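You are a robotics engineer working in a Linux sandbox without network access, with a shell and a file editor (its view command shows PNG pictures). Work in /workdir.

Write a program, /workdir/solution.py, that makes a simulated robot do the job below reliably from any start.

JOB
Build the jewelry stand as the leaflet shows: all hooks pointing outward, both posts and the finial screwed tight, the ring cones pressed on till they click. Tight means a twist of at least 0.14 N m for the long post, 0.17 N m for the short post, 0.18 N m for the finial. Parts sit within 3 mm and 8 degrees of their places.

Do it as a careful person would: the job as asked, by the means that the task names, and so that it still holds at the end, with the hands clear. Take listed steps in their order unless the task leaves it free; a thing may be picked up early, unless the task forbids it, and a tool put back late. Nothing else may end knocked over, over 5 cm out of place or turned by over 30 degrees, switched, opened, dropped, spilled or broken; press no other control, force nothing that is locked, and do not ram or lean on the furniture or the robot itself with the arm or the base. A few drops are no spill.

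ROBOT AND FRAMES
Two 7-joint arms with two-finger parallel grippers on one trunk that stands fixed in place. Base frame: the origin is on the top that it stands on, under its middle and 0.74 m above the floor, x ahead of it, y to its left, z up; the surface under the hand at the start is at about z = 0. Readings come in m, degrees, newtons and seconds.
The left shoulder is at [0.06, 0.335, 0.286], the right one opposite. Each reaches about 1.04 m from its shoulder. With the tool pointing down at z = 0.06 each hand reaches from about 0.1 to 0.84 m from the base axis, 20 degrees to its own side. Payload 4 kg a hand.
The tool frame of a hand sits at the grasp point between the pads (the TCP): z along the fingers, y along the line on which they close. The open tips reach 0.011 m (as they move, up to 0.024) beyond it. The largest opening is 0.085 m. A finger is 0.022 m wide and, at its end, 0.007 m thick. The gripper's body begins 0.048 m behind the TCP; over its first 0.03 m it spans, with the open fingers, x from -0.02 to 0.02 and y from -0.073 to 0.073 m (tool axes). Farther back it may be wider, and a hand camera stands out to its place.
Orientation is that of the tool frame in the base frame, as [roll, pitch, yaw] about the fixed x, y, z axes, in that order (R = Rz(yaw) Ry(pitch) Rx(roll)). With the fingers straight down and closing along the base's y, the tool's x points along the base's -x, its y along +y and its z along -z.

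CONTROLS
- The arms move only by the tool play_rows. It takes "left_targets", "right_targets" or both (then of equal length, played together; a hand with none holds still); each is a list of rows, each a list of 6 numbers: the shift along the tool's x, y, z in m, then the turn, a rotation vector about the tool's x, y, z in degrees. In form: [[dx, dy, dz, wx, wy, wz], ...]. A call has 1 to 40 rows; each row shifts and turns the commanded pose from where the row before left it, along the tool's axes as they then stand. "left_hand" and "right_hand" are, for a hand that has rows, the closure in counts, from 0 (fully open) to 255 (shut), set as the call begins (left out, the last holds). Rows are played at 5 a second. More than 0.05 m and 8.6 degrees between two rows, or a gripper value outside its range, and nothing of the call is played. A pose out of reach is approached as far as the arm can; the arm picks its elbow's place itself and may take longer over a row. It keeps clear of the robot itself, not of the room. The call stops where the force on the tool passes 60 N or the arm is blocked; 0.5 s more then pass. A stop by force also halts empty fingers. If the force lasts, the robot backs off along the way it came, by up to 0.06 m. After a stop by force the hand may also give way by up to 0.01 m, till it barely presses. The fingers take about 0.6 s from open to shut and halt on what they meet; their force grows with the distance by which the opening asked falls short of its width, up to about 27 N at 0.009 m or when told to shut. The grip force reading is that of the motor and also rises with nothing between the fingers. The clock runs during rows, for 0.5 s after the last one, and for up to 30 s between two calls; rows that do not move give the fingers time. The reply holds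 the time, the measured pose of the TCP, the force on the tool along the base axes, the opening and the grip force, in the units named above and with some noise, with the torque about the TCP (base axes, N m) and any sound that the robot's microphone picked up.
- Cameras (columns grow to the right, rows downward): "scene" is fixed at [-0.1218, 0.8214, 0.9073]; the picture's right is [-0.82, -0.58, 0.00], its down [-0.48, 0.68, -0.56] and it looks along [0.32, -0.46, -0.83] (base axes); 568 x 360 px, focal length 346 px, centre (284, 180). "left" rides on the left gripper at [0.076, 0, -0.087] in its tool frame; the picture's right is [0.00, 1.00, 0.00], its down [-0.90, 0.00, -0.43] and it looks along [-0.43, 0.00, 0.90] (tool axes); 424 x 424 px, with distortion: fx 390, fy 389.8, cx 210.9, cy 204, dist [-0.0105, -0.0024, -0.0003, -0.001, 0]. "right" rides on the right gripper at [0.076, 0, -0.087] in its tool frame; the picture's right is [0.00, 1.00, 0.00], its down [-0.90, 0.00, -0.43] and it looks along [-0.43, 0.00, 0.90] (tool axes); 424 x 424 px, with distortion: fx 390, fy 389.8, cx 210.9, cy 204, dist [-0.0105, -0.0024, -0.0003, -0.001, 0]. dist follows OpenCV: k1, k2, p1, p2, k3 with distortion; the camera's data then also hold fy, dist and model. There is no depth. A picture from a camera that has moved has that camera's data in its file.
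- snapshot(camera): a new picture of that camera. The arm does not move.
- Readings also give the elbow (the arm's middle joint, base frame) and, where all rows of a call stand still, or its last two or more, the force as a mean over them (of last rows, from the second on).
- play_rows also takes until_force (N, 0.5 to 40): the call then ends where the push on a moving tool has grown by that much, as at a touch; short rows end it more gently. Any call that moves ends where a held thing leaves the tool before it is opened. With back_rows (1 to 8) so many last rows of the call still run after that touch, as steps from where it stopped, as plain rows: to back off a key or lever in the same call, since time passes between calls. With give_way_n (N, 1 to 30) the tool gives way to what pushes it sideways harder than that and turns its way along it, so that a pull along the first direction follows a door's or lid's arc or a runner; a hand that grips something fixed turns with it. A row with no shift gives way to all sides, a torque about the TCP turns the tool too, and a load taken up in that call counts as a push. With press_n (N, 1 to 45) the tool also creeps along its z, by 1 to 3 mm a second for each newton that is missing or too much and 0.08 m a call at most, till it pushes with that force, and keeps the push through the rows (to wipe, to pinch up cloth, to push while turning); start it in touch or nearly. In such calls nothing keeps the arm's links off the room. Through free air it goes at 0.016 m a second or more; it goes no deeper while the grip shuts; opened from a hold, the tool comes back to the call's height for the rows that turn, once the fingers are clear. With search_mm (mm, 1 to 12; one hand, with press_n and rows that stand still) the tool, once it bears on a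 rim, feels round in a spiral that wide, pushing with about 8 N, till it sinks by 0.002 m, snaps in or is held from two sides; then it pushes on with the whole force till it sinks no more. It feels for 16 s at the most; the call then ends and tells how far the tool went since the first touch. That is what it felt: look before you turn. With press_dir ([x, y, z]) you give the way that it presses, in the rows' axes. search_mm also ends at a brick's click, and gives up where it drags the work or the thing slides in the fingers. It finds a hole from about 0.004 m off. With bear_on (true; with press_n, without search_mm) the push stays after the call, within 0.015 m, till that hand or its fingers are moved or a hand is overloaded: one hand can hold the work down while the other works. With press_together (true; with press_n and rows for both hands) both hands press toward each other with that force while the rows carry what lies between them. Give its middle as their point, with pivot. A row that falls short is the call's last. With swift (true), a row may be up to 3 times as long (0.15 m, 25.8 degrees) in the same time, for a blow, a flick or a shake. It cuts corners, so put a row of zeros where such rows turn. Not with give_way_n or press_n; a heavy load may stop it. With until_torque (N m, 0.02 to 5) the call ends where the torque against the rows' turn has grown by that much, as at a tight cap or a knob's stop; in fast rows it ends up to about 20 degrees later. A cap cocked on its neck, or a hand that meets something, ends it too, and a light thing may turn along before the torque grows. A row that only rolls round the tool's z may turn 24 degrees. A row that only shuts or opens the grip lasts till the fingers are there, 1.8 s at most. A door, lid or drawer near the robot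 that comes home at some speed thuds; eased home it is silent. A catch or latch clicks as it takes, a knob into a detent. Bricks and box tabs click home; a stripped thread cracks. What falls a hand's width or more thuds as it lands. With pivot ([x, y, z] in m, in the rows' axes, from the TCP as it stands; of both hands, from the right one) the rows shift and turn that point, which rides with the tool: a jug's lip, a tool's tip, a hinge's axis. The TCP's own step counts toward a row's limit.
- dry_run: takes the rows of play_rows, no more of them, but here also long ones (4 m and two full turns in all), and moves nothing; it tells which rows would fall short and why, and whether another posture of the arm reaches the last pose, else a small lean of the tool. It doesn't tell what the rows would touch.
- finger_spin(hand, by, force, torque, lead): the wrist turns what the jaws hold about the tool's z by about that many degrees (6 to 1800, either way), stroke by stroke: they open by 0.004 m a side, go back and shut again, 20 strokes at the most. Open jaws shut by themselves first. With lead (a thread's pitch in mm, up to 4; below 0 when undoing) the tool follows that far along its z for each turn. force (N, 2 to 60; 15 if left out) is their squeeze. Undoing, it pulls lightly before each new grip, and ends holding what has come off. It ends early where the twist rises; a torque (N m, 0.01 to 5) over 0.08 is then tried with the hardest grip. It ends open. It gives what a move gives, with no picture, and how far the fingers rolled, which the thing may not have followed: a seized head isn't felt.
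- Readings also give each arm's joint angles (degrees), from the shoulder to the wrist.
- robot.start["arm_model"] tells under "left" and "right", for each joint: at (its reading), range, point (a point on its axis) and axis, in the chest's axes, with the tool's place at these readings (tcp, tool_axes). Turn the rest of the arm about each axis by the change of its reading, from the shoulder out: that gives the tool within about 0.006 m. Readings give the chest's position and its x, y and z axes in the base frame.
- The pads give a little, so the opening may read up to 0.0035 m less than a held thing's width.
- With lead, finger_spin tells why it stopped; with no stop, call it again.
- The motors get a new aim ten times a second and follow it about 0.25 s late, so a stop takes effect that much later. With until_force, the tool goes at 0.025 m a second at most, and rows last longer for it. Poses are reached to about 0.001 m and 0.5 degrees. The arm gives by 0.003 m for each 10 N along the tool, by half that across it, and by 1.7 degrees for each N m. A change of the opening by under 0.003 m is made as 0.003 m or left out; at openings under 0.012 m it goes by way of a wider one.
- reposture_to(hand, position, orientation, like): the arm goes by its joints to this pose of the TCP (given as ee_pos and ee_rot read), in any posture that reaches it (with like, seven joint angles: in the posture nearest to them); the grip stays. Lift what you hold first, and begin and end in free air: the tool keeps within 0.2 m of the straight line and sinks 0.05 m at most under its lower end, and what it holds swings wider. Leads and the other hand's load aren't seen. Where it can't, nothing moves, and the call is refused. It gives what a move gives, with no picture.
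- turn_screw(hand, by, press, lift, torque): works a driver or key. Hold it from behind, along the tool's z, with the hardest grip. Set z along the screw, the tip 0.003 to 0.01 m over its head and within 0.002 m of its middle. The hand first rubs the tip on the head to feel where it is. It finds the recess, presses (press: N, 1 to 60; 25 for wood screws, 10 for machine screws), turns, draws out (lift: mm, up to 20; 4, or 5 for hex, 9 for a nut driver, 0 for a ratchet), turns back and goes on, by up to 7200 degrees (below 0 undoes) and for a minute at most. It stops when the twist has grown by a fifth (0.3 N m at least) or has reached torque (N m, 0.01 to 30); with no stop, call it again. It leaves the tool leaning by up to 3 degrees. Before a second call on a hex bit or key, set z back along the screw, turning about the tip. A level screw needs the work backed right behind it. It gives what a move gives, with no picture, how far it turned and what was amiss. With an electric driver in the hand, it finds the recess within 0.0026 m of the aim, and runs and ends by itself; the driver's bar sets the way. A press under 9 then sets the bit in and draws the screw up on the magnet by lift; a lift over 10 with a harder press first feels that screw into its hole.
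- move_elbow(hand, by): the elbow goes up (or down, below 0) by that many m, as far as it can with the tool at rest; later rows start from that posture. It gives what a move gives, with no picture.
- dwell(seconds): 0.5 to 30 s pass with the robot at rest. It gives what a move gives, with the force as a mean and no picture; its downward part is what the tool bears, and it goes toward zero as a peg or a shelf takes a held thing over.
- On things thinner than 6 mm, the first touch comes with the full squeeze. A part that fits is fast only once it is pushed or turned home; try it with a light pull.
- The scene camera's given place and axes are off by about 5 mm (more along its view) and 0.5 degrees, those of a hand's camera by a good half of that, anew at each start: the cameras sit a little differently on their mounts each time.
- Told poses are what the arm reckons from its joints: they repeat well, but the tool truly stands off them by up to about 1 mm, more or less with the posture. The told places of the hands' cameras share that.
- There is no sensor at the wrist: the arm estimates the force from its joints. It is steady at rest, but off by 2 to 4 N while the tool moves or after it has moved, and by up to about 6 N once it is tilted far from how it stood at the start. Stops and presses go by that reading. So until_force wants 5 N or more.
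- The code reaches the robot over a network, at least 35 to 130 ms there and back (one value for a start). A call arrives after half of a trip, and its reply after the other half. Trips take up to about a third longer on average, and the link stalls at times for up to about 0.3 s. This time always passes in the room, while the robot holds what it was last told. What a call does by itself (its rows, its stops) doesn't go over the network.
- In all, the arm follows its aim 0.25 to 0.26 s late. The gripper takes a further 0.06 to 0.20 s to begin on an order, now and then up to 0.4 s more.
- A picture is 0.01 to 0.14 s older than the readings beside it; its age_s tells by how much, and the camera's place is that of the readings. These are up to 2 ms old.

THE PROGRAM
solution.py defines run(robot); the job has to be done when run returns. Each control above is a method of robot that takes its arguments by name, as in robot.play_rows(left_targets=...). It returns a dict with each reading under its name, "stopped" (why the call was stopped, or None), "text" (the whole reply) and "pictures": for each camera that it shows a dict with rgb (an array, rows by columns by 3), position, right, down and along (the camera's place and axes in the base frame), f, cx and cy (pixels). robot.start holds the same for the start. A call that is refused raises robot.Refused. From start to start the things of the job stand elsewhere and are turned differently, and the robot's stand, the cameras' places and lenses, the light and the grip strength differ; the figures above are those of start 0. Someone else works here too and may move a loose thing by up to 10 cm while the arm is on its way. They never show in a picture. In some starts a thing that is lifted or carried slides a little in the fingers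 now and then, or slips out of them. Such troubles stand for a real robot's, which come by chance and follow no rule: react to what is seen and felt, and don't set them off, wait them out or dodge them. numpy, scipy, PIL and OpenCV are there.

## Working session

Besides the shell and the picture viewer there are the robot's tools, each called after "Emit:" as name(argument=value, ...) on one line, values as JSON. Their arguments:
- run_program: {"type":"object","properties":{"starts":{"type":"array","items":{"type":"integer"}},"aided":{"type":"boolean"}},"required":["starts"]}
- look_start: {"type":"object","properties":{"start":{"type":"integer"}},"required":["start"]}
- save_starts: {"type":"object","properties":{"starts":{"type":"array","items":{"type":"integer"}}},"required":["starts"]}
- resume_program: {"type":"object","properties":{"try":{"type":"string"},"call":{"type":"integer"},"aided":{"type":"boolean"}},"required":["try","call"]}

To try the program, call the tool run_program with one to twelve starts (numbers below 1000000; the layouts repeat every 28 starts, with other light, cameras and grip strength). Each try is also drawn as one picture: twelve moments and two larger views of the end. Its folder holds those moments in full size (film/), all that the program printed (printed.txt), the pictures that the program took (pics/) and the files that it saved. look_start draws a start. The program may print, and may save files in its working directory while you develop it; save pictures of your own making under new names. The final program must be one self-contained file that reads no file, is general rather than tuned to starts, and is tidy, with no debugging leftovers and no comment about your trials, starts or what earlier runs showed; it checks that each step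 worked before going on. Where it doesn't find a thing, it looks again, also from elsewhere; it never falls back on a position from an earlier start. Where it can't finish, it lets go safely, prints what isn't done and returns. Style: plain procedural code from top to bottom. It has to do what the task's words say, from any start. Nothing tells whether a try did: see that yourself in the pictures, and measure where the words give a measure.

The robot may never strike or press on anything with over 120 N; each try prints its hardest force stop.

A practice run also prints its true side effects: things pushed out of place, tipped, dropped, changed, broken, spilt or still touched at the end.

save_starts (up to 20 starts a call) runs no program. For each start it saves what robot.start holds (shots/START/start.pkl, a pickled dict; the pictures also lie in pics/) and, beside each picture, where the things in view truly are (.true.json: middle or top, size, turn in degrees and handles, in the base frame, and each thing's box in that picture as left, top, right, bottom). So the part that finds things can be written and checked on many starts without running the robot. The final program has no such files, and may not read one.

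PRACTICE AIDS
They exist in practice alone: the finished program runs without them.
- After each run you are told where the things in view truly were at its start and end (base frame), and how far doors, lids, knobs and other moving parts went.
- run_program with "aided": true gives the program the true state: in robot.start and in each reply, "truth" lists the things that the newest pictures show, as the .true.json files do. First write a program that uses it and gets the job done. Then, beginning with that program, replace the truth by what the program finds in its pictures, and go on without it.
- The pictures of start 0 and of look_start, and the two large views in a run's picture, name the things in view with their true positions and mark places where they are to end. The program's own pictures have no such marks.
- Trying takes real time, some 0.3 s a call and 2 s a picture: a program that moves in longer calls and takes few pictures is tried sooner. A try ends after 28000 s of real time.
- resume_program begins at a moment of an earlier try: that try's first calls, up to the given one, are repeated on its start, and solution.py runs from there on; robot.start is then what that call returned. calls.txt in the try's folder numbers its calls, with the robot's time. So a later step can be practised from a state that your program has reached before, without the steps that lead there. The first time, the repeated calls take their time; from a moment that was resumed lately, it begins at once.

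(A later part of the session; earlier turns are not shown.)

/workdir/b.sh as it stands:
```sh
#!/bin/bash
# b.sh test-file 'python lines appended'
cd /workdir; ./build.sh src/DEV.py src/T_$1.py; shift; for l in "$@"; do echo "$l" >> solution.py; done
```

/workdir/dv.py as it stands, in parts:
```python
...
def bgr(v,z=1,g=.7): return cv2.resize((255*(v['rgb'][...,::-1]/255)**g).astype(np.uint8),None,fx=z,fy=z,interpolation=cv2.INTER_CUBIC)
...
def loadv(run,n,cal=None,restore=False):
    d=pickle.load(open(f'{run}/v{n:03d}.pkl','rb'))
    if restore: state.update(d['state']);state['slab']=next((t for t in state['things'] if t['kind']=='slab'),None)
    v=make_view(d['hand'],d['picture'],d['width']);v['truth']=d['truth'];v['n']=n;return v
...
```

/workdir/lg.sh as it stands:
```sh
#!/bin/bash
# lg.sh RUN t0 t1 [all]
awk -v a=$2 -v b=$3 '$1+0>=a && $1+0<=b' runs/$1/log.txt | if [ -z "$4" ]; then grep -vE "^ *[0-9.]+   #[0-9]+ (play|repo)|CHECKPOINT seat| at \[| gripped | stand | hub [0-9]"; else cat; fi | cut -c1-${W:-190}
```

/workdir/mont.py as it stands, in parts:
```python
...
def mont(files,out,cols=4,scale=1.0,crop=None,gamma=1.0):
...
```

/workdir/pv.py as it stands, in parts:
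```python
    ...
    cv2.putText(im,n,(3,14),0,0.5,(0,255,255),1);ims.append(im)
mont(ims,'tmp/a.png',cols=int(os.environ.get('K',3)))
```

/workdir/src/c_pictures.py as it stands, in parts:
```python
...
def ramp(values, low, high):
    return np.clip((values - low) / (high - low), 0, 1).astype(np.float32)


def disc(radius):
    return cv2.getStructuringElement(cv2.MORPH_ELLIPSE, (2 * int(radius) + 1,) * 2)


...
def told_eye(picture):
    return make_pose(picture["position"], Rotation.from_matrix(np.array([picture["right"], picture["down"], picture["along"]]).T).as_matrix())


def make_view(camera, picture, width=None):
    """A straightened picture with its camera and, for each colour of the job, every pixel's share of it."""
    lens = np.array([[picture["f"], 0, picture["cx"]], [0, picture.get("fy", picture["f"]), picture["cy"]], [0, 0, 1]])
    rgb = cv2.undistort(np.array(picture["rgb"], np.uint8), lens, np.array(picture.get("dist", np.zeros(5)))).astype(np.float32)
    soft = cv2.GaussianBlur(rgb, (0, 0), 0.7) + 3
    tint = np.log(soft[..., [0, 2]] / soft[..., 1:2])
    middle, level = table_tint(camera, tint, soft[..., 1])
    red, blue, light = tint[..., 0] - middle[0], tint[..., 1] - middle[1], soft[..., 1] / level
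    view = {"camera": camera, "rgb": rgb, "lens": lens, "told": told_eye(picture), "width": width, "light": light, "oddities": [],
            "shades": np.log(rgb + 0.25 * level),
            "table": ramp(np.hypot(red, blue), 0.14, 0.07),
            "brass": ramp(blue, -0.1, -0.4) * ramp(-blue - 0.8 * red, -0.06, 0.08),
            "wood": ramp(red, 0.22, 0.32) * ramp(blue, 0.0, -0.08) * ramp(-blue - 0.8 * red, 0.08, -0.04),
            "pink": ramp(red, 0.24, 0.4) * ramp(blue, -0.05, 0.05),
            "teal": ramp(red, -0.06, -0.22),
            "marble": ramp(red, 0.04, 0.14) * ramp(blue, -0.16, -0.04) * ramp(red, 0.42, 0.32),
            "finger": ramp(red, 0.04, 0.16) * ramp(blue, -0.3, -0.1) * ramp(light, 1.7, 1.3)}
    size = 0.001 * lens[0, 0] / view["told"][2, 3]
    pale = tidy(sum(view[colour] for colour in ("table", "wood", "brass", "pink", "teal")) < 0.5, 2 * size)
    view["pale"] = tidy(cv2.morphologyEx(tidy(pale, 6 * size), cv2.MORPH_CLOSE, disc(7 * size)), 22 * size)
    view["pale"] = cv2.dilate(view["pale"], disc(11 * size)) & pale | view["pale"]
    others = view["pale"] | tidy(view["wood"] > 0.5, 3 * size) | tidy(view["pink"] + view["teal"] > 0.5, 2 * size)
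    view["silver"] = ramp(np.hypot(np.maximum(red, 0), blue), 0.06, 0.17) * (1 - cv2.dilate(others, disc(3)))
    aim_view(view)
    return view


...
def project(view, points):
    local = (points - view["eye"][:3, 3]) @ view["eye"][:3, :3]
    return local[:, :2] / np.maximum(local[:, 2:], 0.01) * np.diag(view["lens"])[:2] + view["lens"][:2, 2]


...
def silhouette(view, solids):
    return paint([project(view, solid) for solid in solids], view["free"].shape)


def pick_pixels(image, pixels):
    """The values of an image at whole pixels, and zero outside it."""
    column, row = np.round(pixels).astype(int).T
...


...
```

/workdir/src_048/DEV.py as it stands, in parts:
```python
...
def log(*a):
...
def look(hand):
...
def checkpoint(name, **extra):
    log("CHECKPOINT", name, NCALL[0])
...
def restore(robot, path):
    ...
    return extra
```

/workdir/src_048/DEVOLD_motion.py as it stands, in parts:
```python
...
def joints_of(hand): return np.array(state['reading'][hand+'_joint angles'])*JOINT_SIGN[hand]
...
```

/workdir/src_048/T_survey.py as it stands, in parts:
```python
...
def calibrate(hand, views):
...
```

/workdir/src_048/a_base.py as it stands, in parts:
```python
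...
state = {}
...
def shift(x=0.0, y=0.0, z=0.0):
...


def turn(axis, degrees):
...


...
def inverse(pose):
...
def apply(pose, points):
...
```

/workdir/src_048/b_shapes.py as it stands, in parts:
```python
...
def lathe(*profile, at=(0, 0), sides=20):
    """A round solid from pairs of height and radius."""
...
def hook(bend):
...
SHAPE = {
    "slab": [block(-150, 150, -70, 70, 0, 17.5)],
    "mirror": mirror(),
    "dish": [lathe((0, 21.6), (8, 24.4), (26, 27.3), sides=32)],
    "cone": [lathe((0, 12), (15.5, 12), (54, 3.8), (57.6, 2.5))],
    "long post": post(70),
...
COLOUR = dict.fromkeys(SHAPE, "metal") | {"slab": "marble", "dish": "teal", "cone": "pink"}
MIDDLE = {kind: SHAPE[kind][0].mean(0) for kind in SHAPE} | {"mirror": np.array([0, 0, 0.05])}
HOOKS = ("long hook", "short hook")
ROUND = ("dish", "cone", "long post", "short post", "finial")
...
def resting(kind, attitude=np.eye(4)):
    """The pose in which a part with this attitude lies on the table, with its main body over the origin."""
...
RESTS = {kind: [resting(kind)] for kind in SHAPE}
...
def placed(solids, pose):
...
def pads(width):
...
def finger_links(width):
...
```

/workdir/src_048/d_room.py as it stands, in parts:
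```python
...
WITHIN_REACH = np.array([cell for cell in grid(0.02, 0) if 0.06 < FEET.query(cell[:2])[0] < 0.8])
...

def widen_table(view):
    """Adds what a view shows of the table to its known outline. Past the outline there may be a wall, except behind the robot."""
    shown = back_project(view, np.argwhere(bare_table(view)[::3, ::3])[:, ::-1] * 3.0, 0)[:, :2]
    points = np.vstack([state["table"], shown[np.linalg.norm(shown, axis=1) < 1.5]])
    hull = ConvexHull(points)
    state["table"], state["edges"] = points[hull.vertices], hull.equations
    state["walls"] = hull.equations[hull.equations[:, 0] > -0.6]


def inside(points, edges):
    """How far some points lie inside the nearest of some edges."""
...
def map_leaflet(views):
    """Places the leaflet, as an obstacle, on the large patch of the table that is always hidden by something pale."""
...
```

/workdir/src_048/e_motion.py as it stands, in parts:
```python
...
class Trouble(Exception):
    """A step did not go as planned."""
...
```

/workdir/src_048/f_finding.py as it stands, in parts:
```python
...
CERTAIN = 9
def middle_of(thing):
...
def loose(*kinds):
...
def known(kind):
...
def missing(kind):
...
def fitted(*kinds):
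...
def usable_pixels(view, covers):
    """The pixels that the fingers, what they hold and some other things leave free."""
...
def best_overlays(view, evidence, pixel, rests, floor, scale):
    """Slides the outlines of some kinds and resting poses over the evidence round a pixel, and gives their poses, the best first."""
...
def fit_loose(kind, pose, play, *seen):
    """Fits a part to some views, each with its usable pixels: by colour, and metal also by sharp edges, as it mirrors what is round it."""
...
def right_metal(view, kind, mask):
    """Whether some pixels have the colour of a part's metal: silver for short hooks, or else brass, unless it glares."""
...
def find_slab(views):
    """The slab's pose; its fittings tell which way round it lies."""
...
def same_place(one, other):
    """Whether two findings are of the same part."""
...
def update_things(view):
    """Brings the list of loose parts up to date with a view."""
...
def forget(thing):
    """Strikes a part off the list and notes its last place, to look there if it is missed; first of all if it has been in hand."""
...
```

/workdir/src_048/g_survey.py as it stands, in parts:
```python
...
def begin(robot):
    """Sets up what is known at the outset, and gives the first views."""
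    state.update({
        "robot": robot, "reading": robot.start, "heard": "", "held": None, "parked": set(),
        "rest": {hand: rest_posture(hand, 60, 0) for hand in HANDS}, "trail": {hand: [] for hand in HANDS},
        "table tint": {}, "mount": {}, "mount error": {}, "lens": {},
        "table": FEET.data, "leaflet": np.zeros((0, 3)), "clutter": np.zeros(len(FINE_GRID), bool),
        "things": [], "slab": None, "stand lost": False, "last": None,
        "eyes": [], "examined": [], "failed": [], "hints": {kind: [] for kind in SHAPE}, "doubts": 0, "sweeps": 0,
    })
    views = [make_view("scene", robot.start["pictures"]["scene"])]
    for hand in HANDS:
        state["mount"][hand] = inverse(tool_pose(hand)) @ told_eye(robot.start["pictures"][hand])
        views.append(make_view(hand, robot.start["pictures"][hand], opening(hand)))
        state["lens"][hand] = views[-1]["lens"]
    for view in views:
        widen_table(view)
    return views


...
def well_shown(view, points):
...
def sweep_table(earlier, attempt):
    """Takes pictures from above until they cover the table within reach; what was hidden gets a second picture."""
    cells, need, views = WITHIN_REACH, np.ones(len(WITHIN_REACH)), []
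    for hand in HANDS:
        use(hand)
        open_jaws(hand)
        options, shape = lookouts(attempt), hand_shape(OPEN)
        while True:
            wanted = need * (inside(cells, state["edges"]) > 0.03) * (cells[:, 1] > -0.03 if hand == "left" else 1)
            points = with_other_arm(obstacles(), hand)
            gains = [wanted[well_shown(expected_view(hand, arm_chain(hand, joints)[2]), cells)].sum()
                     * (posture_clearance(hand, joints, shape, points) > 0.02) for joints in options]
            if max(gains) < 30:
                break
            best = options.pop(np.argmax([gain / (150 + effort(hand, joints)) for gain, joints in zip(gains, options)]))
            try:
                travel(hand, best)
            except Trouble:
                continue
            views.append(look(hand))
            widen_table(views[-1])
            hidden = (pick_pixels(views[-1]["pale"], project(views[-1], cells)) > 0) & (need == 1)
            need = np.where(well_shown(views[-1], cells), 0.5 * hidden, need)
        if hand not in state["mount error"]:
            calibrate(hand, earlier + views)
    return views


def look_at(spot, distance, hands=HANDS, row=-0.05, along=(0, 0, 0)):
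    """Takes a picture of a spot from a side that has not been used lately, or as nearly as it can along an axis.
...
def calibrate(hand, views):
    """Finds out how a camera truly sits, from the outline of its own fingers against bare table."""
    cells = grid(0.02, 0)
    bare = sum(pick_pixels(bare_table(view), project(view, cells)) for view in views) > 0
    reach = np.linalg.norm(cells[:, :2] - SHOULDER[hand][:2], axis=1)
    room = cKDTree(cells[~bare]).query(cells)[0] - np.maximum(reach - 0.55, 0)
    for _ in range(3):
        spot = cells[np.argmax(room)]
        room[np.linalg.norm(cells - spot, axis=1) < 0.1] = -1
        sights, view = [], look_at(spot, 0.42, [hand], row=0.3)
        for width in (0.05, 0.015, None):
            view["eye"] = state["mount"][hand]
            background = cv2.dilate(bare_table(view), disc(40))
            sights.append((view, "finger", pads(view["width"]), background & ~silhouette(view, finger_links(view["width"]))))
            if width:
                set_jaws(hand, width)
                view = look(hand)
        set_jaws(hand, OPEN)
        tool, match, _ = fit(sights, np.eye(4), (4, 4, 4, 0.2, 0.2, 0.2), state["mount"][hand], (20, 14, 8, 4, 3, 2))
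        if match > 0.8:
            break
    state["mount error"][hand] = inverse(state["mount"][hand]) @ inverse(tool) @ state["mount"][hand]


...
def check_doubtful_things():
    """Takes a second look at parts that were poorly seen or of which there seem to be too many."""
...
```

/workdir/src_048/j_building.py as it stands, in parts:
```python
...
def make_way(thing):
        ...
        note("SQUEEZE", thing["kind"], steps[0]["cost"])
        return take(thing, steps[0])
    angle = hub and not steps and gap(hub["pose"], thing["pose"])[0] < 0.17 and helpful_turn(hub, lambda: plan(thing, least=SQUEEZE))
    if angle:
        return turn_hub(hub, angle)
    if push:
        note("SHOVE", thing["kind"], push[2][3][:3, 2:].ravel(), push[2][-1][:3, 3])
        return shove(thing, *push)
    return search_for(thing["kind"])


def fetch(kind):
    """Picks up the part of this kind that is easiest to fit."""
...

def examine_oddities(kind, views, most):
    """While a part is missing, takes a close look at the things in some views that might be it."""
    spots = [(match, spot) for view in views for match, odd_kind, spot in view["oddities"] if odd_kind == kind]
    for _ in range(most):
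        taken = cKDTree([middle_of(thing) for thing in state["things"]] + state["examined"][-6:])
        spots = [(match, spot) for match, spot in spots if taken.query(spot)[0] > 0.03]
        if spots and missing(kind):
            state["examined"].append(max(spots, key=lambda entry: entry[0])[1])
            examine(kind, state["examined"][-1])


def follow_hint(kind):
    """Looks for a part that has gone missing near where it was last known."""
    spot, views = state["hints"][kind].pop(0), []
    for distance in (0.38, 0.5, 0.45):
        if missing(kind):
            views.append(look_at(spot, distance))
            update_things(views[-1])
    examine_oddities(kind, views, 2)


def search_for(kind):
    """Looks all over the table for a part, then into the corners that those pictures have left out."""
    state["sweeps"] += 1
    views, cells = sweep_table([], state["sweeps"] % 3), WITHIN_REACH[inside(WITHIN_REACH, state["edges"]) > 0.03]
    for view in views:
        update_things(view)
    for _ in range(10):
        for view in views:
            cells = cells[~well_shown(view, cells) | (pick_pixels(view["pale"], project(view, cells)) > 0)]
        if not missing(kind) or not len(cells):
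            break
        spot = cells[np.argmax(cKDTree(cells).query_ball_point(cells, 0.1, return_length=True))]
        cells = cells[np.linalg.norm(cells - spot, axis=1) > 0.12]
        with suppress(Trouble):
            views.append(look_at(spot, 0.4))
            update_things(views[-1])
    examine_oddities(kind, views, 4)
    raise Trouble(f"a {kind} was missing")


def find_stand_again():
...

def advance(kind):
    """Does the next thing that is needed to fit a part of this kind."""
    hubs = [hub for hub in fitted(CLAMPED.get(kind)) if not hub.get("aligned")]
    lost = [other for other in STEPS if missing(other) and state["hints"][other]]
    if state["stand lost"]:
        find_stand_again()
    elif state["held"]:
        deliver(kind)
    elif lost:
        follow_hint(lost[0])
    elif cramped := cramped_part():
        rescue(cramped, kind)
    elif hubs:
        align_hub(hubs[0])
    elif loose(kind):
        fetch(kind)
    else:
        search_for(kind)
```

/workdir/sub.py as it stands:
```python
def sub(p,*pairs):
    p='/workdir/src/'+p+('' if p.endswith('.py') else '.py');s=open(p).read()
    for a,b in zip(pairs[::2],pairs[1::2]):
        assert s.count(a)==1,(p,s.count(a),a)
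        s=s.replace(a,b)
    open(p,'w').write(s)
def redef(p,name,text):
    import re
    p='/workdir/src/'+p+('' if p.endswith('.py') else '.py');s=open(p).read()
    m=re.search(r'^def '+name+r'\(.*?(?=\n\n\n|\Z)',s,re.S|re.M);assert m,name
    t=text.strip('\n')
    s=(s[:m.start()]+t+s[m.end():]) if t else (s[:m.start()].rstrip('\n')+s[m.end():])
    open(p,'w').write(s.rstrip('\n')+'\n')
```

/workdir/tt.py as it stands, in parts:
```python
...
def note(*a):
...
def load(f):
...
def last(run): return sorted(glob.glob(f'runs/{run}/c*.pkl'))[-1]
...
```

```bash
cd /workdir && sed -n 125,212p src/c_pictures.py; grep -n "aim_view\|sweep_table\|\"told\"\|\"silver\"\|\"camera\"" src/[a-z]_*.py | cut -c1-120; grep -c picture <(awk '/FOUND/{exit} {print}' runs/048_start1159/log.txt); grep -m1 -n "CHECKPOINT mirror" runs/048_start1159/log.txt
```

```text
    covered = paint([2 * flat + 0.5 for flat in flats], 2 * np.array(free.shape))
    outer = sum(pick_pixels(covered, 2 * (pixels + step * normals) + 0.5) for step in (1.2, 3)) == 0
    seen = outer & (pick_pixels(free, pixels + 3 * normals) > 0) & (pick_pixels(free, pixels - 2 * normals) > 0)
    return points[seen], pixels[seen], normals[seen], seen.sum() / max(1, outer.sum())


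def creases(view, box, free):
    """Points along those edges of a box that show inside its outline, with their pixels and normals."""
    ray = view["eye"][:3, 3] - box
    corner = np.argmin(np.linalg.norm(ray, axis=1))
    edges = np.array([box[corner ^ bit] - box[corner] for bit in (1, 2, 4)])
    facing = -edges @ ray[corner] > 0.2 * np.linalg.norm(edges, axis=1) * np.linalg.norm(ray[corner])
    found = [np.zeros((0, 7))]
    for axis in np.flatnonzero(np.roll(facing, 1) & np.roll(facing, -1)):
        side = np.diff(project(view, box[corner] + np.outer([0, 1], edges[axis])), axis=0)[0]
        points = box[corner] + np.outer(np.linspace(0.1, 0.9, int(np.linalg.norm(side) / 2.5) + 1), edges[axis])
        found.append(np.c_[points, project(view, points), np.tile(side[::-1] * [1, -1] / (np.linalg.norm(side) + 1e-9), (len(points), 1))])
    found = np.vstack(found)
    return np.split(found[pick_pixels(free, found[:, 3:5]) > 0], [3, 5], axis=1)


def find_sharp_edges(view, pixels, normals, reach):
    """How far along each normal there is a sharp edge of any colour that runs the right way, and whether there is one."""
    steps, tangents = np.arange(-reach - 1.5, reach + 1.51, 0.5), normals[:, None, ::-1] * [1, -1]
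    strips = [sample(view["shades"], pixels[:, None] + steps[:, None] * normals[:, None] + side * tangents) for side in (-1.5, 0, 1.5)]
    profile = sum(strips) / 3
    across = np.linalg.norm(profile[:, 4:] - profile[:, :-4], axis=2)
    along = np.linalg.norm(strips[0] - strips[2], axis=2)[:, 2:-2]
    peaks = (across[:, 1:-1] >= np.maximum(across[:, :-2], across[:, 2:])) & (across[:, 1:-1] > np.maximum(along[:, 1:-1], 0.12))
    merit = peaks * np.minimum(across[:, 1:-1], 0.5) * (1 - 0.5 * (steps[3:-3] / reach) ** 2)
    rows, best = np.arange(len(pixels)), merit.argmax(1)
    before, peak, after = [across[rows, best + offset] for offset in range(3)]
    return steps[3:-3][best] + np.clip(0.25 * (after - before) / (2 * peak - before - after + 1e-6), -0.3, 0.3), peaks.any(1)


def find_edges(view, colour, pixels, normals, reach):
    """How far along each normal the colour ends, and whether it does end there."""
    if colour == "sharp":
        return find_sharp_edges(view, pixels, normals, reach)
    steps = np.arange(-reach - 3, reach + 3.01, 0.5)
    shares = sample(view[colour], pixels[:, None] + steps[:, None] * normals[:, None])
    sums = np.cumsum(np.c_[np.zeros(len(shares)), shares], 1)
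    at = np.arange(6, len(steps) - 6)
    drop = (sums[:, at] - sums[:, at - 4] - sums[:, at + 5] + sums[:, at + 1]) / 4
    best = np.argmax(drop * (1 - 0.3 * (steps[at] / reach) ** 2), 1)
    rough, fine = steps[at][best], np.arange(-2.5, 2.51, 0.5)
    colours = sample(view["rgb"], pixels[:, None] + (rough[:, None] + fine)[..., None] * normals[:, None])
    change = colours[:, :3].mean(1) - colours[:, -3:].mean(1)
    slopes = np.maximum(np.einsum("nsc,nc->ns", colours[:, :-2] - colours[:, 2:], change), 0) ** 2 + 1e-9
    return rough + (slopes * fine[1:-1]).sum(1) / slopes.sum(1), drop.max(1) > 0.22


def fit(sights, pose, play, frame=None, reaches=(8, 5, 3, 2)):
    """Moves a pose until the outlines of its solids lie on the edges in the pictures.

    A sight is a view, a colour, solids and a mask of the usable pixels. The play tells how far the pose may be off, in
    millimetres along and degrees about the axes of the frame (by default level axes at the pose).
    Returns the pose, the share of the outline in sight that matches, and the share that is in sight."""
    frame = shift(*pose[:3, 3]) if frame is None else frame
    play = np.r_[np.array(play[:3]) / 1000, np.radians(play[3:])]
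    local, twist = inverse(frame) @ pose, np.zeros(6)
    for reach in (*reaches, 0):
        pose = frame @ twist_pose(twist) @ local
        centre = frame[:3, 3] + frame[:3, :3] @ twist[:3]
        slopes, misses, total, shown = [np.zeros((0, 6))], [np.zeros(0)], 0, []
        for view, colour, solids, free in sights:
            points, pixels, normals, share = contour(view, placed(solids, pose), free)
            if colour == "sharp" and any(solids is SHAPE[kind] for kind in HOOKS):
                points, pixels, normals = map(np.vstack, zip((points, pixels, normals), creases(view, apply(pose, HOOK_BLOCK), free)))
            total += len(points)
            shown.append(share)
            if len(points):
                miss, found = find_edges(view, colour, pixels, normals, reach or 2)
                points, pixels, normals = points[found], pixels[found], normals[found]
                pull = np.array([((project(view, points + 1e-5 * axis) - pixels) * normals).sum(1) for axis in np.eye(3)]).T / 1e-5
                slopes.append(np.c_[pull @ frame[:3, :3], np.cross(points - centre, pull) @ frame[:3, :3]] * play)
                misses.append(miss[found])
        slopes, misses, step = np.vstack(slopes), np.concatenate(misses), np.zeros(6)
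        if not reach:
            return pose, (np.abs(misses) < 1.3).sum() / max(total, 8), max(shown)
        for _ in range(4):
            weights = 1 / (1 + ((misses - slopes @ step) / max(0.5, reach / 4)) ** 2)
            step = np.linalg.solve(slopes.T @ (slopes * weights[:, None]) + 2 * np.eye(6), slopes.T @ (weights * misses) - 2 * twist / play)
        twist = twist + step * play


def best_fit(sights, guesses, *options):
    return max([fit(sights, guess, *options) for guess in guesses], key=lambda result: result[1])
src/c_pictures.py:43:    view = {"camera": camera, "rgb": rgb, "lens": lens, "told": told_eye(picture), "width": width, 
src/c_pictures.py:52:    size = 0.001 * lens[0, 0] / view["told"][2, 3]
src/c_pictures.py:57:    view["silver"] = ramp(np.hypot(np.maximum(red, 0), blue), 0.06, 0.17) * (1 - cv2.dilate(others,
src/c_pictures.py:58:    aim_view(view)
src/c_pictures.py:62:def aim_view(view):
src/c_pictures.py:64:    camera = view["camera"]
src/c_pictures.py:65:    view["eye"] = view["told"] @ state["mount error"].get(camera, np.eye(4))
src/c_pictures.py:68:        view["tool"] = view["told"] @ inverse(state["mount"][camera])
src/c_pictures.py:72:    view["metal"] = np.maximum(view["brass"], view["silver"] * (1 - cv2.dilate(view["slab"], disc(4
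src/g_survey.py:40:def sweep_table(earlier, attempt):
src/g_survey.py:145:        views += sweep_table(views, attempt)
src/g_survey.py:147:            aim_view(view)
src/g_survey.py:157:        aim_view(view)
src/j_building.py:378:    views, cells = sweep_table([], state["sweeps"] % 3), WITHIN_REACH[inside(WITHIN_REACH, state["
22
50:   91.6 CHECKPOINT mirror 48
```

```bash
cd /workdir && cat > e11.py <<'E'
from sub import *
sub('c_pictures','''    view = {"camera": camera, "rgb": rgb, "lens": lens, "told": told_eye(picture), "width": width, "light": light, "oddities": [],
''','''    view = {"shot": (camera, picture, width), "rgb": rgb, "lens": lens, "width": width, "light": light, "oddities": [],
''','''    size = 0.001 * lens[0, 0] / view["told"][2, 3]
''','''    aim_view(view, camera, told_eye(picture))
    size = 0.001 * lens[0, 0] / picture["position"][2]
''','''    view["silver"] = ramp(np.hypot(np.maximum(red, 0), blue), 0.06, 0.17) * (1 - cv2.dilate(others, disc(3)))
    aim_view(view)
    return view
''','''    silver = ramp(np.hypot(np.maximum(red, 0), blue), 0.06, 0.17) * (1 - cv2.dilate(others, disc(3)))
    view["metal"] = np.maximum(view["brass"], silver * (1 - cv2.dilate(view["slab"], disc(4))))
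    return view


def views_of(shots):
    """The views of some earlier pictures, by what is known now; one at a time, as they take much memory."""
    return (make_view(*shot) for shot in shots)
''')
redef('c_pictures','aim_view','''
def aim_view(view, camera, told):
    """Sets a view's camera from the calibration, and marks the slab's pixels and those that the fingers leave free."""
    view["eye"] = told @ state["mount error"].get(camera, np.eye(4))
    view["free"] = np.ones(view["rgb"].shape[:2], np.uint8)
    if view["width"] is not None:
        view["tool"] = told @ inverse(state["mount"][camera])
        fingers = silhouette(view, placed(pads(view["width"]) + finger_links(view["width"]), view["tool"]))
        view["free"] = 1 - cv2.dilate(fingers, disc(3 if camera in state["mount error"] else 20))
    view["slab"] = silhouette(view, placed(SHAPE["slab"], state["slab"]["pose"]) if state["slab"] else [])
''')
sub('g_survey','and gives the first views.','and gives the first pictures.','''        widen_table(view)
    return views
''','''        widen_table(view)
    return [view["shot"] for view in views]
''','cells, need, views = WITHIN_REACH','cells, need, shots = WITHIN_REACH','''            views.append(look(hand))
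            widen_table(views[-1])
            hidden = (pick_pixels(views[-1]["pale"], project(views[-1], cells)) > 0) & (need == 1)
            need = np.where(well_shown(views[-1], cells), 0.5 * hidden, need)
''','''            view = look(hand)
            shots.append(view["shot"])
            widen_table(view)
            hidden = (pick_pixels(view["pale"], project(view, cells)) > 0) & (need == 1)
            need = np.where(well_shown(view, cells), 0.5 * hidden, need)
''','''            calibrate(hand, earlier + views)
    return views
''','''            calibrate(hand, views_of(earlier + shots))
    return shots
''')
redef('g_survey','survey','''
def survey(shots):
    """Finds the slab, the leaflet and the parts."""
    for attempt in range(3):
        shots += sweep_table(shots, attempt)
        pose = find_slab(views_of(shots))
        if pose is not None:
            break
    else:
        raise Trouble("the slab is nowhere to be seen")
    state["slab"] = {"kind": "slab", "pose": pose, "fitted": True}
    state["things"].append(state["slab"])
    map_leaflet([{key: view[key] for key in ("eye", "lens", "rgb", "free", "pale", "marble")} for view in views_of(shots)])
    for view in views_of(shots):
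        update_things(view)
    check_doubtful_things()
''')
sub('j_building','def examine_oddities(kind, views, most):','def examine_oddities(kind, oddities, most):',
'takes a close look at the things in some views that might be it.','takes a close look at those odd things that might be it.',
'for view in views for match, odd_kind, spot in view["oddities"] if','for match, odd_kind, spot in oddities if')
redef('j_building','follow_hint','''
def follow_hint(kind):
    """Looks for a part that has gone missing near where it was last known."""
    spot, oddities = state["hints"][kind].pop(0), []
    for distance in (0.38, 0.5, 0.45):
        if missing(kind):
            view = look_at(spot, distance)
            update_things(view)
            oddities += view["oddities"]
    examine_oddities(kind, oddities, 2)
''')
redef('j_building','search_for','''
def search_for(kind):
    """Looks all over the table for a part, then into the corners that those pictures have left out."""
    state["sweeps"] += 1
    views, oddities = views_of(sweep_table([], state["sweeps"] % 3)), []
    cells = WITHIN_REACH[inside(WITHIN_REACH, state["edges"]) > 0.03]
    for looks_left in range(10, -1, -1):
        for view in views:
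            update_things(view)
            oddities += view["oddities"]
            cells = cells[~well_shown(view, cells) | (pick_pixels(view["pale"], project(view, cells)) > 0)]
        if not (missing(kind) and len(cells) and looks_left):
            break
        spot = cells[np.argmax(cKDTree(cells).query_ball_point(cells, 0.1, return_length=True))]
        views, cells = [], cells[np.linalg.norm(cells - spot, axis=1) > 0.12]
        with suppress(Trouble):
            views.append(look_at(spot, 0.4))
    examine_oddities(kind, oddities, 4)
    raise Trouble(f"a {kind} was missing")
''')
E
python e11.py && python final.py; ./lg.sh 048_start1149 830 870; ./lg.sh 048_start1149 1050 1260 | grep -v "CHECKP" | head -70
```

```text
undefined set() 2184 lines; longest 159
  836.1   #326 picture 55 right
  836.1 spot long hook 0.8113 1.0 [ 0.3359 -0.0091  0.0313]
  836.1 TROUBLE the long hook lies otherwise than expected
  836.1 CHECKPOINT long hook 326
  836.1 RESCUE long hook [0.3274 0.0662 0.0206] 354.6099
  849.7   #328 picture 56 right
  849.7 spot long hook 0.3174 1.0 [0.3266 0.0683 0.0121]
  853.7   #330 picture 57 right
  858.5   #332 picture 58 right
  858.5 EXAMINED long hook 0.4051 [ 0.2057  0.329  -0.889   0.0044  0.4091  0.0164]
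  858.5 TROUBLE the long hook does not look as expected
  858.5 CHECKPOINT long hook 332
  858.5 PLAN long hook [('r', [9], 0, 3, [0.37, -0.31]), ('r', [9], 0, 34, [0.42, -0.15]), ('l', [0], 0, 15, [0.42, -0.15]), ('l', [0], 0, 129, [0.33, 0.23])]
  865.8   #334 picture 59 right
  865.8 spot long hook 0.913 1.0 [ 0.3678 -0.3052  0.0071]
 1050.1   #412 picture 72 left
 1054.8   #414 picture 73 left
 1054.8 EXAMINED long hook 0.3815 [-0.2857  0.3239  0.044  -0.1163 -0.9573  0.0152]
 1054.8 TROUBLE the long hook does not look as expected
 1059.7   #416 picture 74 left
 1059.7 TROUBLE there was no way to fit a long hook
 1059.7 SQUEEZE long hook 717.6857
 1076.8   #418 picture 75 left
 1076.8 spot long hook 0.4116 1.0 [ 0.3351 -0.0103  0.0313]
 1082.8   #420 picture 76 left
 1085.8   #422 picture 77 left
 1085.8 EXAMINED long hook 0.4602 [ 0.0417  0.3299 -0.414  -0.0041  0.9093  0.0091]
 1085.8 TROUBLE the long hook does not look as expected
 1090.7   #424 picture 78 left
 1097.0   #426 picture 79 left
 1097.0 TROUBLE there was no way to fit a long hook
 1097.0 PLAN long hook [('l', [84], 0, 134, [0.33, -0.02]), ('l', [84], 0, 14, [0.2, 0.02]), ('r', [77], 0, 14, [0.2, 0.02]), ('r', [77], 0, 82, [0.29, 0.29])]
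 1104.6   #428 picture 80 left
 1104.6 spot long hook 0.5095 1.0 [ 0.3313 -0.0125  0.007 ]
 1109.9   #430 picture 81 left
 1114.2   #432 picture 82 left
 1114.2 EXAMINED long hook 0.3989 [ 0.0083  0.3356  0.3538 -0.0111  0.9353  0.0112]
 1114.2 TROUBLE the long hook does not look as expected
 1117.8   #434 picture 83 left
 1117.8 PLAN long hook [('l', [84], 0, 36, [0.34, -0.01]), ('l', [84], 0, 14, [0.2, 0.02]), ('r', [77], 0, 14, [0.2, 0.02]), ('r', [77], 0, 81, [0.29, 0.29])]
 1123.7   #436 picture 84 left
 1123.7 spot long hook 0.2002 1.0 [ 0.3365 -0.0106  0.0121]
 1128.0   #438 picture 85 left
 1134.8   #440 picture 86 left
 1134.8 EXAMINED long hook 0.4294 [ 0.0125  0.3346 -0.1122 -0.0086 -0.9936  0.0272]
 1134.8 TROUBLE the long hook does not look as expected
 1139.6   #442 picture 87 left
 1155.2   #447 picture 88 right
 1155.2 TROUBLE there was no way to fit a long hook
 1155.2 SQUEEZE long hook 592.7856
 1178.7   #451 picture 89 right
 1178.7 spot long hook 0.5149 1.0 [ 0.3346 -0.0109  0.0313]
 1190.1   #455 picture 90 right
 1193.0   #457 picture 91 right
 1193.0 EXAMINED long hook 0.8046 [ 0.0253  0.3355  0.0648 -0.0109  0.9976  0.0134]
 1193.0 TROUBLE the long hook does not look as expected
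 1193.0 PLAN long hook [('r', [80], 0, 130, [0.34, -0.01]), ('r', [80], 0, 158, [0.29, 0.29])]
 1200.3   #459 picture 92 right
 1200.3 spot long hook 0.8308 1.0 [ 0.3363 -0.0103  0.0135]
 1219.3   #466 picture 93 right
 1219.3 grip long hook 0.9006 [-0.0001 -0.0001  0.0001] 0.5973
 1230.5   #473 picture 94 right
 1230.5 sits long hook 0.9417 stuck 0.9512 [-0.0001 -0.0006  0.0014] 1.2959
 1235.3   #475 picture 95 right
 1235.3 sits long hook 0.8899 stuck 0.913 [-0.0004 -0.0005  0.0021] 4.2991
 1235.3 sits long hook 0.8846 stuck 0.8762 [ 0.0008 -0.0011  0.0026] 1.0577
 1235.3 sits long hook 0.7753 stuck 0.7917 [-0.0002 -0.0003  0.0042] 6.621
 1235.3 sits long hook 0.7941 stuck 0.8365 [ 0.     -0.0006  0.0014] 4.222
 1235.3 sits long hook 0.875 stuck 0.81 [ 0.0001 -0.0011  0.0034] 3.2469
 1235.3 sits long hook 0.9038 stuck 0.8571 [-0.0003 -0.0002  0.0024] 2.2674
 1235.3 ALIGN 1.1296
 1235.3 PLAN short post [('l', [36], 0, 109, [0.48, 0.49]), ('l', [36], 0, 19, [0.46, 0.48]), ('l', [29], 0, 4, [0.46, 0.48]), ('l', [29], 0, 23, [0.29, 0.25])]
 1254.7   #481 picture 96 left
 1254.7 spot short post 0.903 1.0 [0.4788 0.4862 0.0125]
```

```bash
cd /workdir && cat pv.py; cat src/b_shapes.py | sed -n '/^SHAPE/,$p' | grep -n -A22 "def resting"; grep -n "def loadv" -A8 dv.py; cat > t81.py <<'E'
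exec(open('tt.py').read())
load(last('048_start1149'))
ims=[]
for n in (55,72,73,76,77,90,91,92):
    v=loadv('048_start1149',n)
    p=project(v,np.array([[0.32,-0.015,0.015]]))[0].round().astype(int).clip(90,334)
    c=lambda im: cv2.resize(im[p[1]-90:p[1]+90,p[0]-90:p[0]+90],None,fx=2,fy=2,interpolation=cv2.INTER_CUBIC)
    ims.append(np.vstack([c(bgr(v)),c((255*v['metal'][...,None].repeat(3,2)).astype(np.uint8))]))
mont(ims,'tmp/a.png',4,0.85)
E
python t81.py
```

```text
# pv.py run n1 n2 ... : pictures with overlay of things
exec(open('dv.py').read())
run=glob.glob('runs/'+sys.argv[1]+'*')[0];ims=[];z=float(os.environ.get('Z',1));crop=eval(os.environ.get('C','None'))
for n in sys.argv[2:]:
    v=loadv(run,int(n),restore=True);h=state['held']
    if h and h['hand']==v['camera']: h['pose']=v['tool']@h['grip']
    im=bgr(v,z) if os.environ.get('N') else show_things(v,state['things'],z)
    if crop: im=im[int(crop[1]*z):int(crop[3]*z),int(crop[0]*z):int(crop[2]*z)].copy()
    cv2.putText(im,n,(3,14),0,0.5,(0,255,255),1);ims.append(im)
mont(ims,'tmp/a.png',cols=int(os.environ.get('K',3)))
27:def resting(kind, attitude=np.eye(4)):
28-    """The pose in which a part with this attitude lies on the table, with its main body over the origin."""
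29-    solids = [apply(attitude, solid) for solid in SHAPE[kind]]
30-    middle = apply(attitude, MIDDLE[kind])
31-    return shift(-middle[0], -middle[1], -np.vstack(solids)[:, 2].min()) @ attitude
32-
33-
34-RESTS = {kind: [resting(kind)] for kind in SHAPE}
35-for name, tilt in (("cone", 101), ("long post", 90), ("short post", 90), ("finial", 90)):
36-    RESTS[name].append(resting(name, turn("y", tilt)))
37-for name, tilt, upside_down in (("long hook", 20, 173.6), ("short hook", 32, 170.7)):
38-    RESTS[name] = [resting(name, attitude) for attitude in (turn("x", 90), turn("x", -90), turn("y", -90), turn("y", tilt), turn("y", upside_down))]
39-RESTS["mirror"] = [np.eye(4), resting("mirror", turn("x", 90))]
40-STEADY_RESTS = RESTS | {"mirror": RESTS["mirror"][1:], "long hook": RESTS["long hook"][:4], "short hook": RESTS["short hook"][:3]}
41-
42-
43-def placed(solids, pose):
44-    return [apply(pose, solid) for solid in solids]
45-
46-
47-def skin(solids, spacing):
48-    """Points all over the surface of some solids."""
49-    points = []
23:def loadv(run,n,cal=None,restore=False):
24-    d=pickle.load(open(f'{run}/v{n:03d}.pkl','rb'))
25-    if restore: state.update(d['state']);state['slab']=next((t for t in state['things'] if t['kind']=='slab'),None)
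26-    v=make_view(d['hand'],d['picture'],d['width']);v['truth']=d['truth'];v['n']=n;return v
27-def alltruth(run):
28-    T={}
29-    for f in sorted(glob.glob(run+'/v*.pkl')):
30-        for t in (pickle.load(open(f,'rb'))['truth'] or {'things':[]}): T[(t['name'],tuple(t['centre']))]=t
31-    return list(T.values())Traceback (most recent call last):
  File "/workdir/t81.py", line 5, in <module>
    v=loadv('048_start1149',n)
  File "<string>", line 24, in loadv
FileNotFoundError: [Errno 2] No such file or directory: '048_start1149/v055.pkl'
```

View /workdir/tmp/a.png

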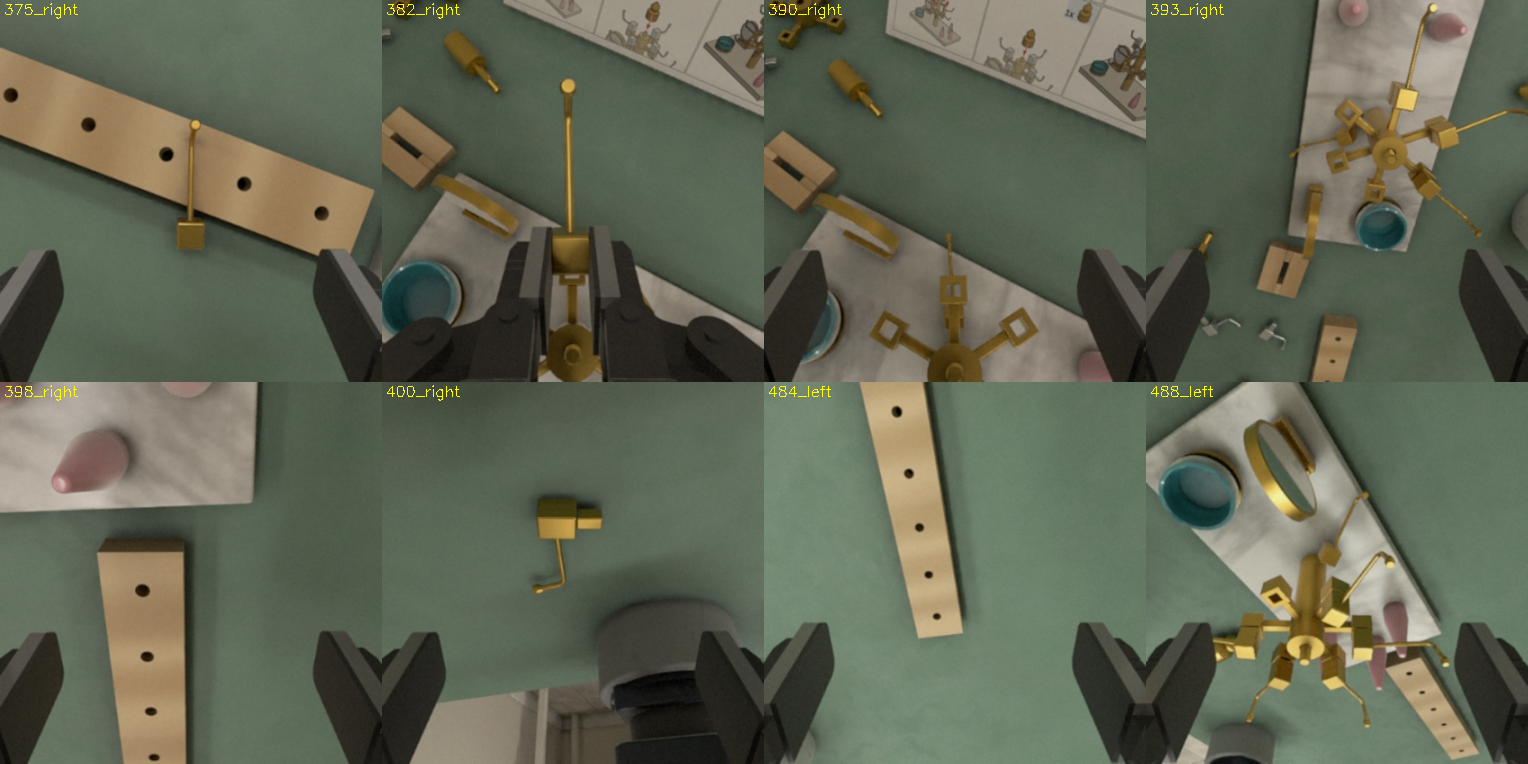

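```bash
cd /workdir && sed -i "s/loadv('048/loadv('runs\/048/" t81.py && sed -i "s/v\['camera'\]/v['shot'][0]/" pv.py && python t81.py
```

```text
(no output)
```

View /workdir/tmp/a.png

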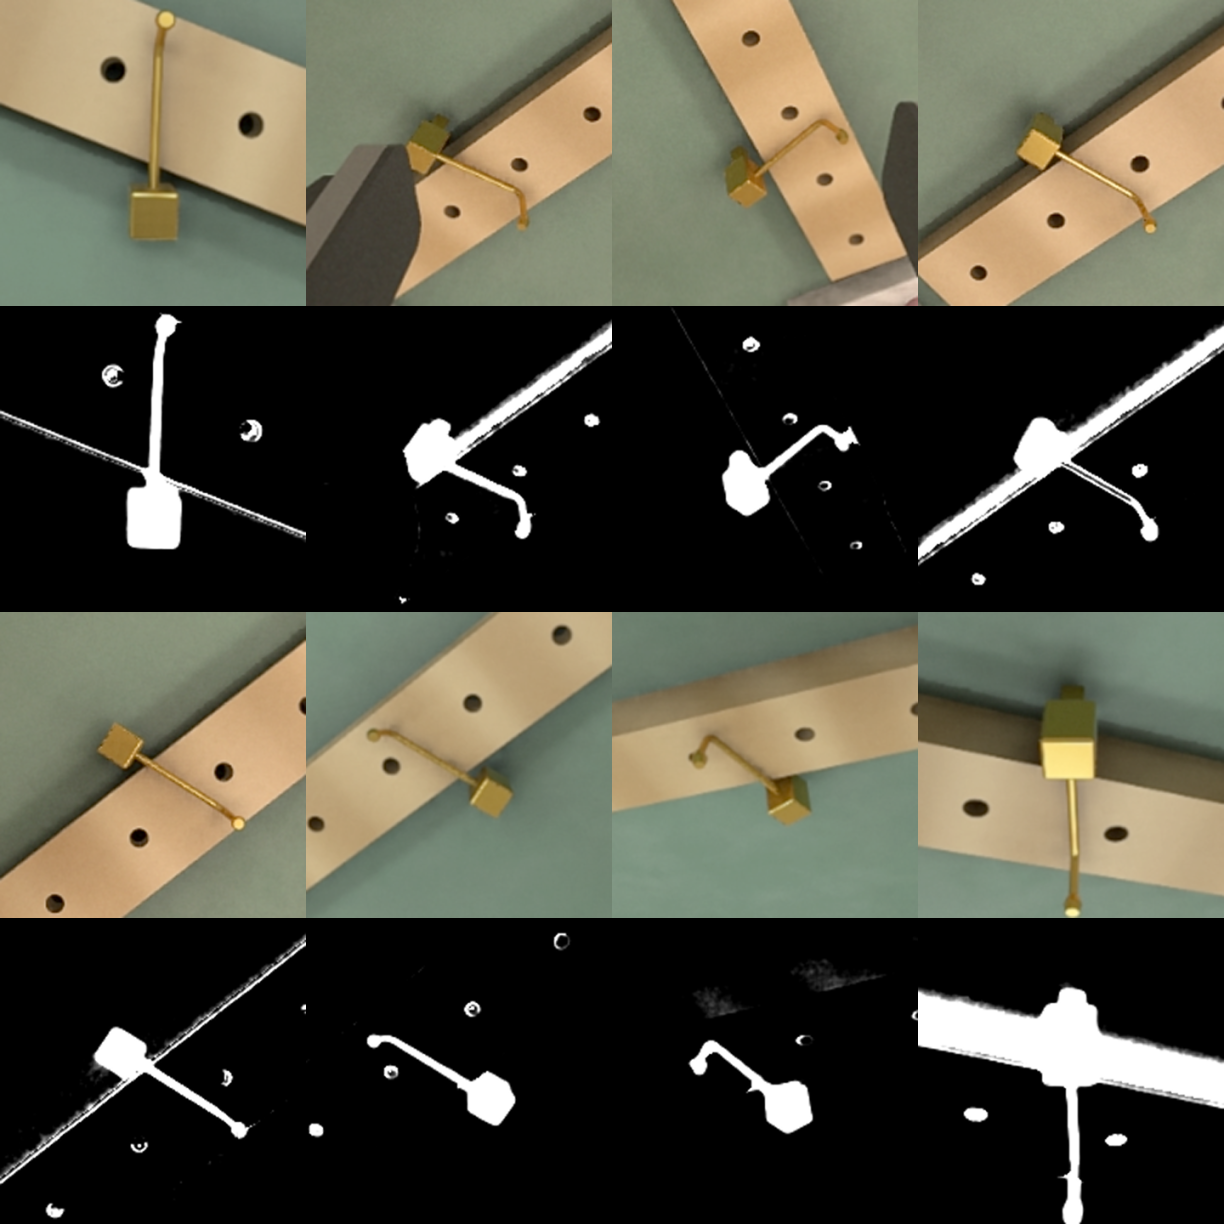

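```bash
cd /workdir && cat > e12.py <<'E'
from sub import *
redef('g_survey','examine','''
def examine(kind, spot):
    """Looks from two sides for a part that may lie askew or on something."""
    others = [thing for thing in state["things"] if thing["fitted"] or np.linalg.norm(middle_of(thing) - spot) > 0.025]
    seen = [(view, usable_pixels(view, others)) for view in [look_at(spot, 0.28) for _ in range(2)]]
    around = placed([lathe((0, 75), (40, 75))], shift(*spot[:2]))
    clues = [(view, (view[COLOUR[kind]] * silhouette(view, around) - 0.3).astype(np.float32) * free) for view, free in seen]
    attitudes = [turn("y", pitch) @ turn("x", roll) for pitch in (0, 30, -30, 65, -65) for roll in range(0, 360, 45)]
    if kind in ROUND:
        attitudes = [turn("y", pitch) for pitch in range(0, 181, 15)]
    rests, fits = RESTS[kind] + [resting(kind, attitude) for attitude in attitudes], []
    for (view, evidence), (other_view, other_evidence) in (clues[::-1], clues):
        for _, pose in best_overlays(view, evidence, project(view, spot[None])[0], [(kind, rest) for rest in rests], 0, 0.6)[:16]:
            ray = view["eye"][:3, 3] - apply(pose, MIDDLE[kind])
            lifted = [shift(*ray * height / ray[2]) @ pose for height in np.arange(-0.008, 0.04, 0.004)]
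            pose = max(lifted, key=lambda option: (other_evidence * silhouette(other_view, placed(SHAPE[kind], option))).sum())
            fits.append(fit_loose(kind, pose, (4, 4, 4, 10, 10, 10), *seen))
    pose, match, _ = max(fits, key=lambda result: result[1] * (result[2] > 0.5), default=(None, 0, 0))
    note("EXAMINED", kind, match, pose if pose is None else pose[:3, 2:].ravel())
    if match > 0.6 and right_metal(view, kind, silhouette(view, placed(SHAPE[kind], pose))):
        found = {"kind": kind, "pose": pose, "fitted": False, "match": match, "trust": CERTAIN}
        state["things"] = [thing for thing in state["things"] if thing["fitted"] or not same_place(thing, found)] + [found]
''')
E
python e12.py; cat > t82.py <<'E'
import os;os.environ['V']='1'
exec(open('tt.py').read())
run='runs/048_start1149'
load(last('048_start1149'))
for pair in ((72,73),(76,77),(81,82),(85,86),(90,91)):
    vs=[loadv(run,n,restore=True) for n in pair]
    look_at=lambda *a,**k: vs.pop(0)
    t=time.time();examine('long hook',np.array([0.334,-0.011,0.018]));print(round(time.time()-t,1))
E
python t82.py
```

```text
EXAMINED long hook 0.8336182381697926 [ 0.0264  0.3351  0.1104 -0.0102  0.9935  0.0122]
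2.1
EXAMINED long hook 0.8679030252797347 [ 0.0211  0.335   0.1071 -0.0111  0.994   0.0127]
2.1
EXAMINED long hook 0.8252641739483845 [ 0.0148  0.3353  0.1367 -0.0108  0.9905  0.0124]
2.0
EXAMINED long hook 0.8989255144782371 [ 0.0187  0.3352  0.1217 -0.0108  0.9924  0.0119]
1.9
EXAMINED long hook 0.802926226129963 [ 0.0282  0.3355  0.0664 -0.011   0.9974  0.0133]
1.7
```

```bash
cd /workdir && cat > e13.py <<'E'
from sub import *
sub('j_building','''def advance(kind):
''','''def is_ambiguous(thing):
    """Whether a part is a hook that seems to stand on its peg or its head; one picture hardly tells those poses apart."""
    return thing["kind"] in HOOKS and abs(thing["pose"][2, 2]) > 0.7 and thing["trust"] < CERTAIN and not thing.get("examined")


def advance(kind):
''','''    elif loose(kind):
        fetch(kind)
''','''    elif hook := next(filter(is_ambiguous, loose(kind)), None):
        hook["examined"] = True
        examine(kind, middle_of(hook))
    elif loose(kind):
        fetch(kind)
''')
E
python e13.py; N=$(grep -m1 "CHECKPOINT short post" runs/048_start2017/log.txt | awk '{printf "%04d",$NF}'); echo $N; cat > src/T_s.py <<'E'
RESUME = None
def run(robot):
    restore(robot, RESUME)
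    state["reading"], state["parked"], state["failed"] = robot.dwell(seconds=0.5), {"right"}, []
    state["rest"]["right"] = joints_of("right")
    forget(max(fitted("long hook"), key=lambda t: t["pose"][1, 3]))
    state["hints"]["long hook"] = [np.array([0.33, 0.27, 0])]
    for _ in range(25):
        try:
            checkpoint("x")
            advance("long hook")
            if len(fitted("long hook")) == 6: break
        except Trouble as e:
            log("TROUBLE", e)
        except Exception:
            log(traceback.format_exc())
            break
    checkpoint("end")
E
./b.sh s "RESUME=\"/workdir/runs/048_start2017/c$N.pkl\""
```

```text
0432
2288 solution.py
```

Emit:
resume_program(try="046_start2017", call=436, aided=true)

```text
start 2017: the program ran to its end; ended at 1198 s after 38 calls; force stops 0; side effects: none; picture: runs/049_start2017/film.png
truly, at the start (base frame, m): marble slab middle [0.29, 0.25, 0.016], turned -90.0 degrees; earring dish middle [0.422, 0.292, 0.013], turned -12.0 degrees; two-sided mirror middle [0.361, 0.458, 0.041], turned -99.0 degrees; six-way hub middle [0.453, 0.01, 0.013], turned -70.0 degrees; long hook middle [0.166, -0.244, 0.007], turned -89.0 degrees; long hook middle [0.158, 0.261, 0.007], turned 105.0 degrees; long hook middle [0.311, -0.018, 0.02], turned -163.0 degrees; long hook middle [0.118, 0.034, 0.007], turned 159.0 degrees; long hook middle [0.365, -0.107, 0.007], turned 93.0 degrees; four-way hub middle [0.531, 0.571, 0.013], turned -84.0 degrees; short hook middle [0.357, 0.574, 0.007], turned 151.0 degrees; short hook middle [0.435, 0.562, 0.007], turned -145.0 degrees; short hook middle [0.38, 0.693, 0.007], turned -169.0 degrees; ring cone middle [0.486, 0.211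, 0.008], turned 154.0 degrees; ring cone middle [0.056, 0.207, 0.008], turned 7.0 degrees; ring cone middle [0.504, -0.115, 0.008], turned 113.0 degrees
truly, at the end (base frame, m): marble slab middle [0.29, 0.249, 0.016], turned -90.0 degrees; earring dish middle [0.262, 0.358, 0.031], turned 57.0 degrees; two-sided mirror middle [0.336, 0.35, 0.059], turned -90.0 degrees; six-way hub middle [0.29, 0.249, 0.101], turned -32.0 degrees; long hook middle [0.349, 0.28, 0.106], turned 28.0 degrees; long hook middle [0.288, 0.182, 0.106], turned -92.0 degrees; long hook middle [0.292, 0.315, 0.108], turned 88.0 degrees; long hook middle [0.328, 0.283, 0.025], turned 36.0 degrees; long hook middle [0.33, 0.218, 0.023], turned 64.0 degrees; long hook middle [0.231, 0.218, 0.106], turned -152.0 degrees; short hook middle [0.357, 0.574, 0.007], turned 151.0 degrees; short hook middle [0.435, 0.562, 0.007], turned -145.0 degrees; ring cone middle [0.33, 0.159, 0.047], turned -120.0 degrees; ring cone middle [0.25, 0.159, 0.047], turned 154.0 degrees; ring cone middle [0.29, 0.124, 0.047], turned -108.0 degrees; long post middle [0.29, 0.249, 0.072], turned -45.0 degrees
```

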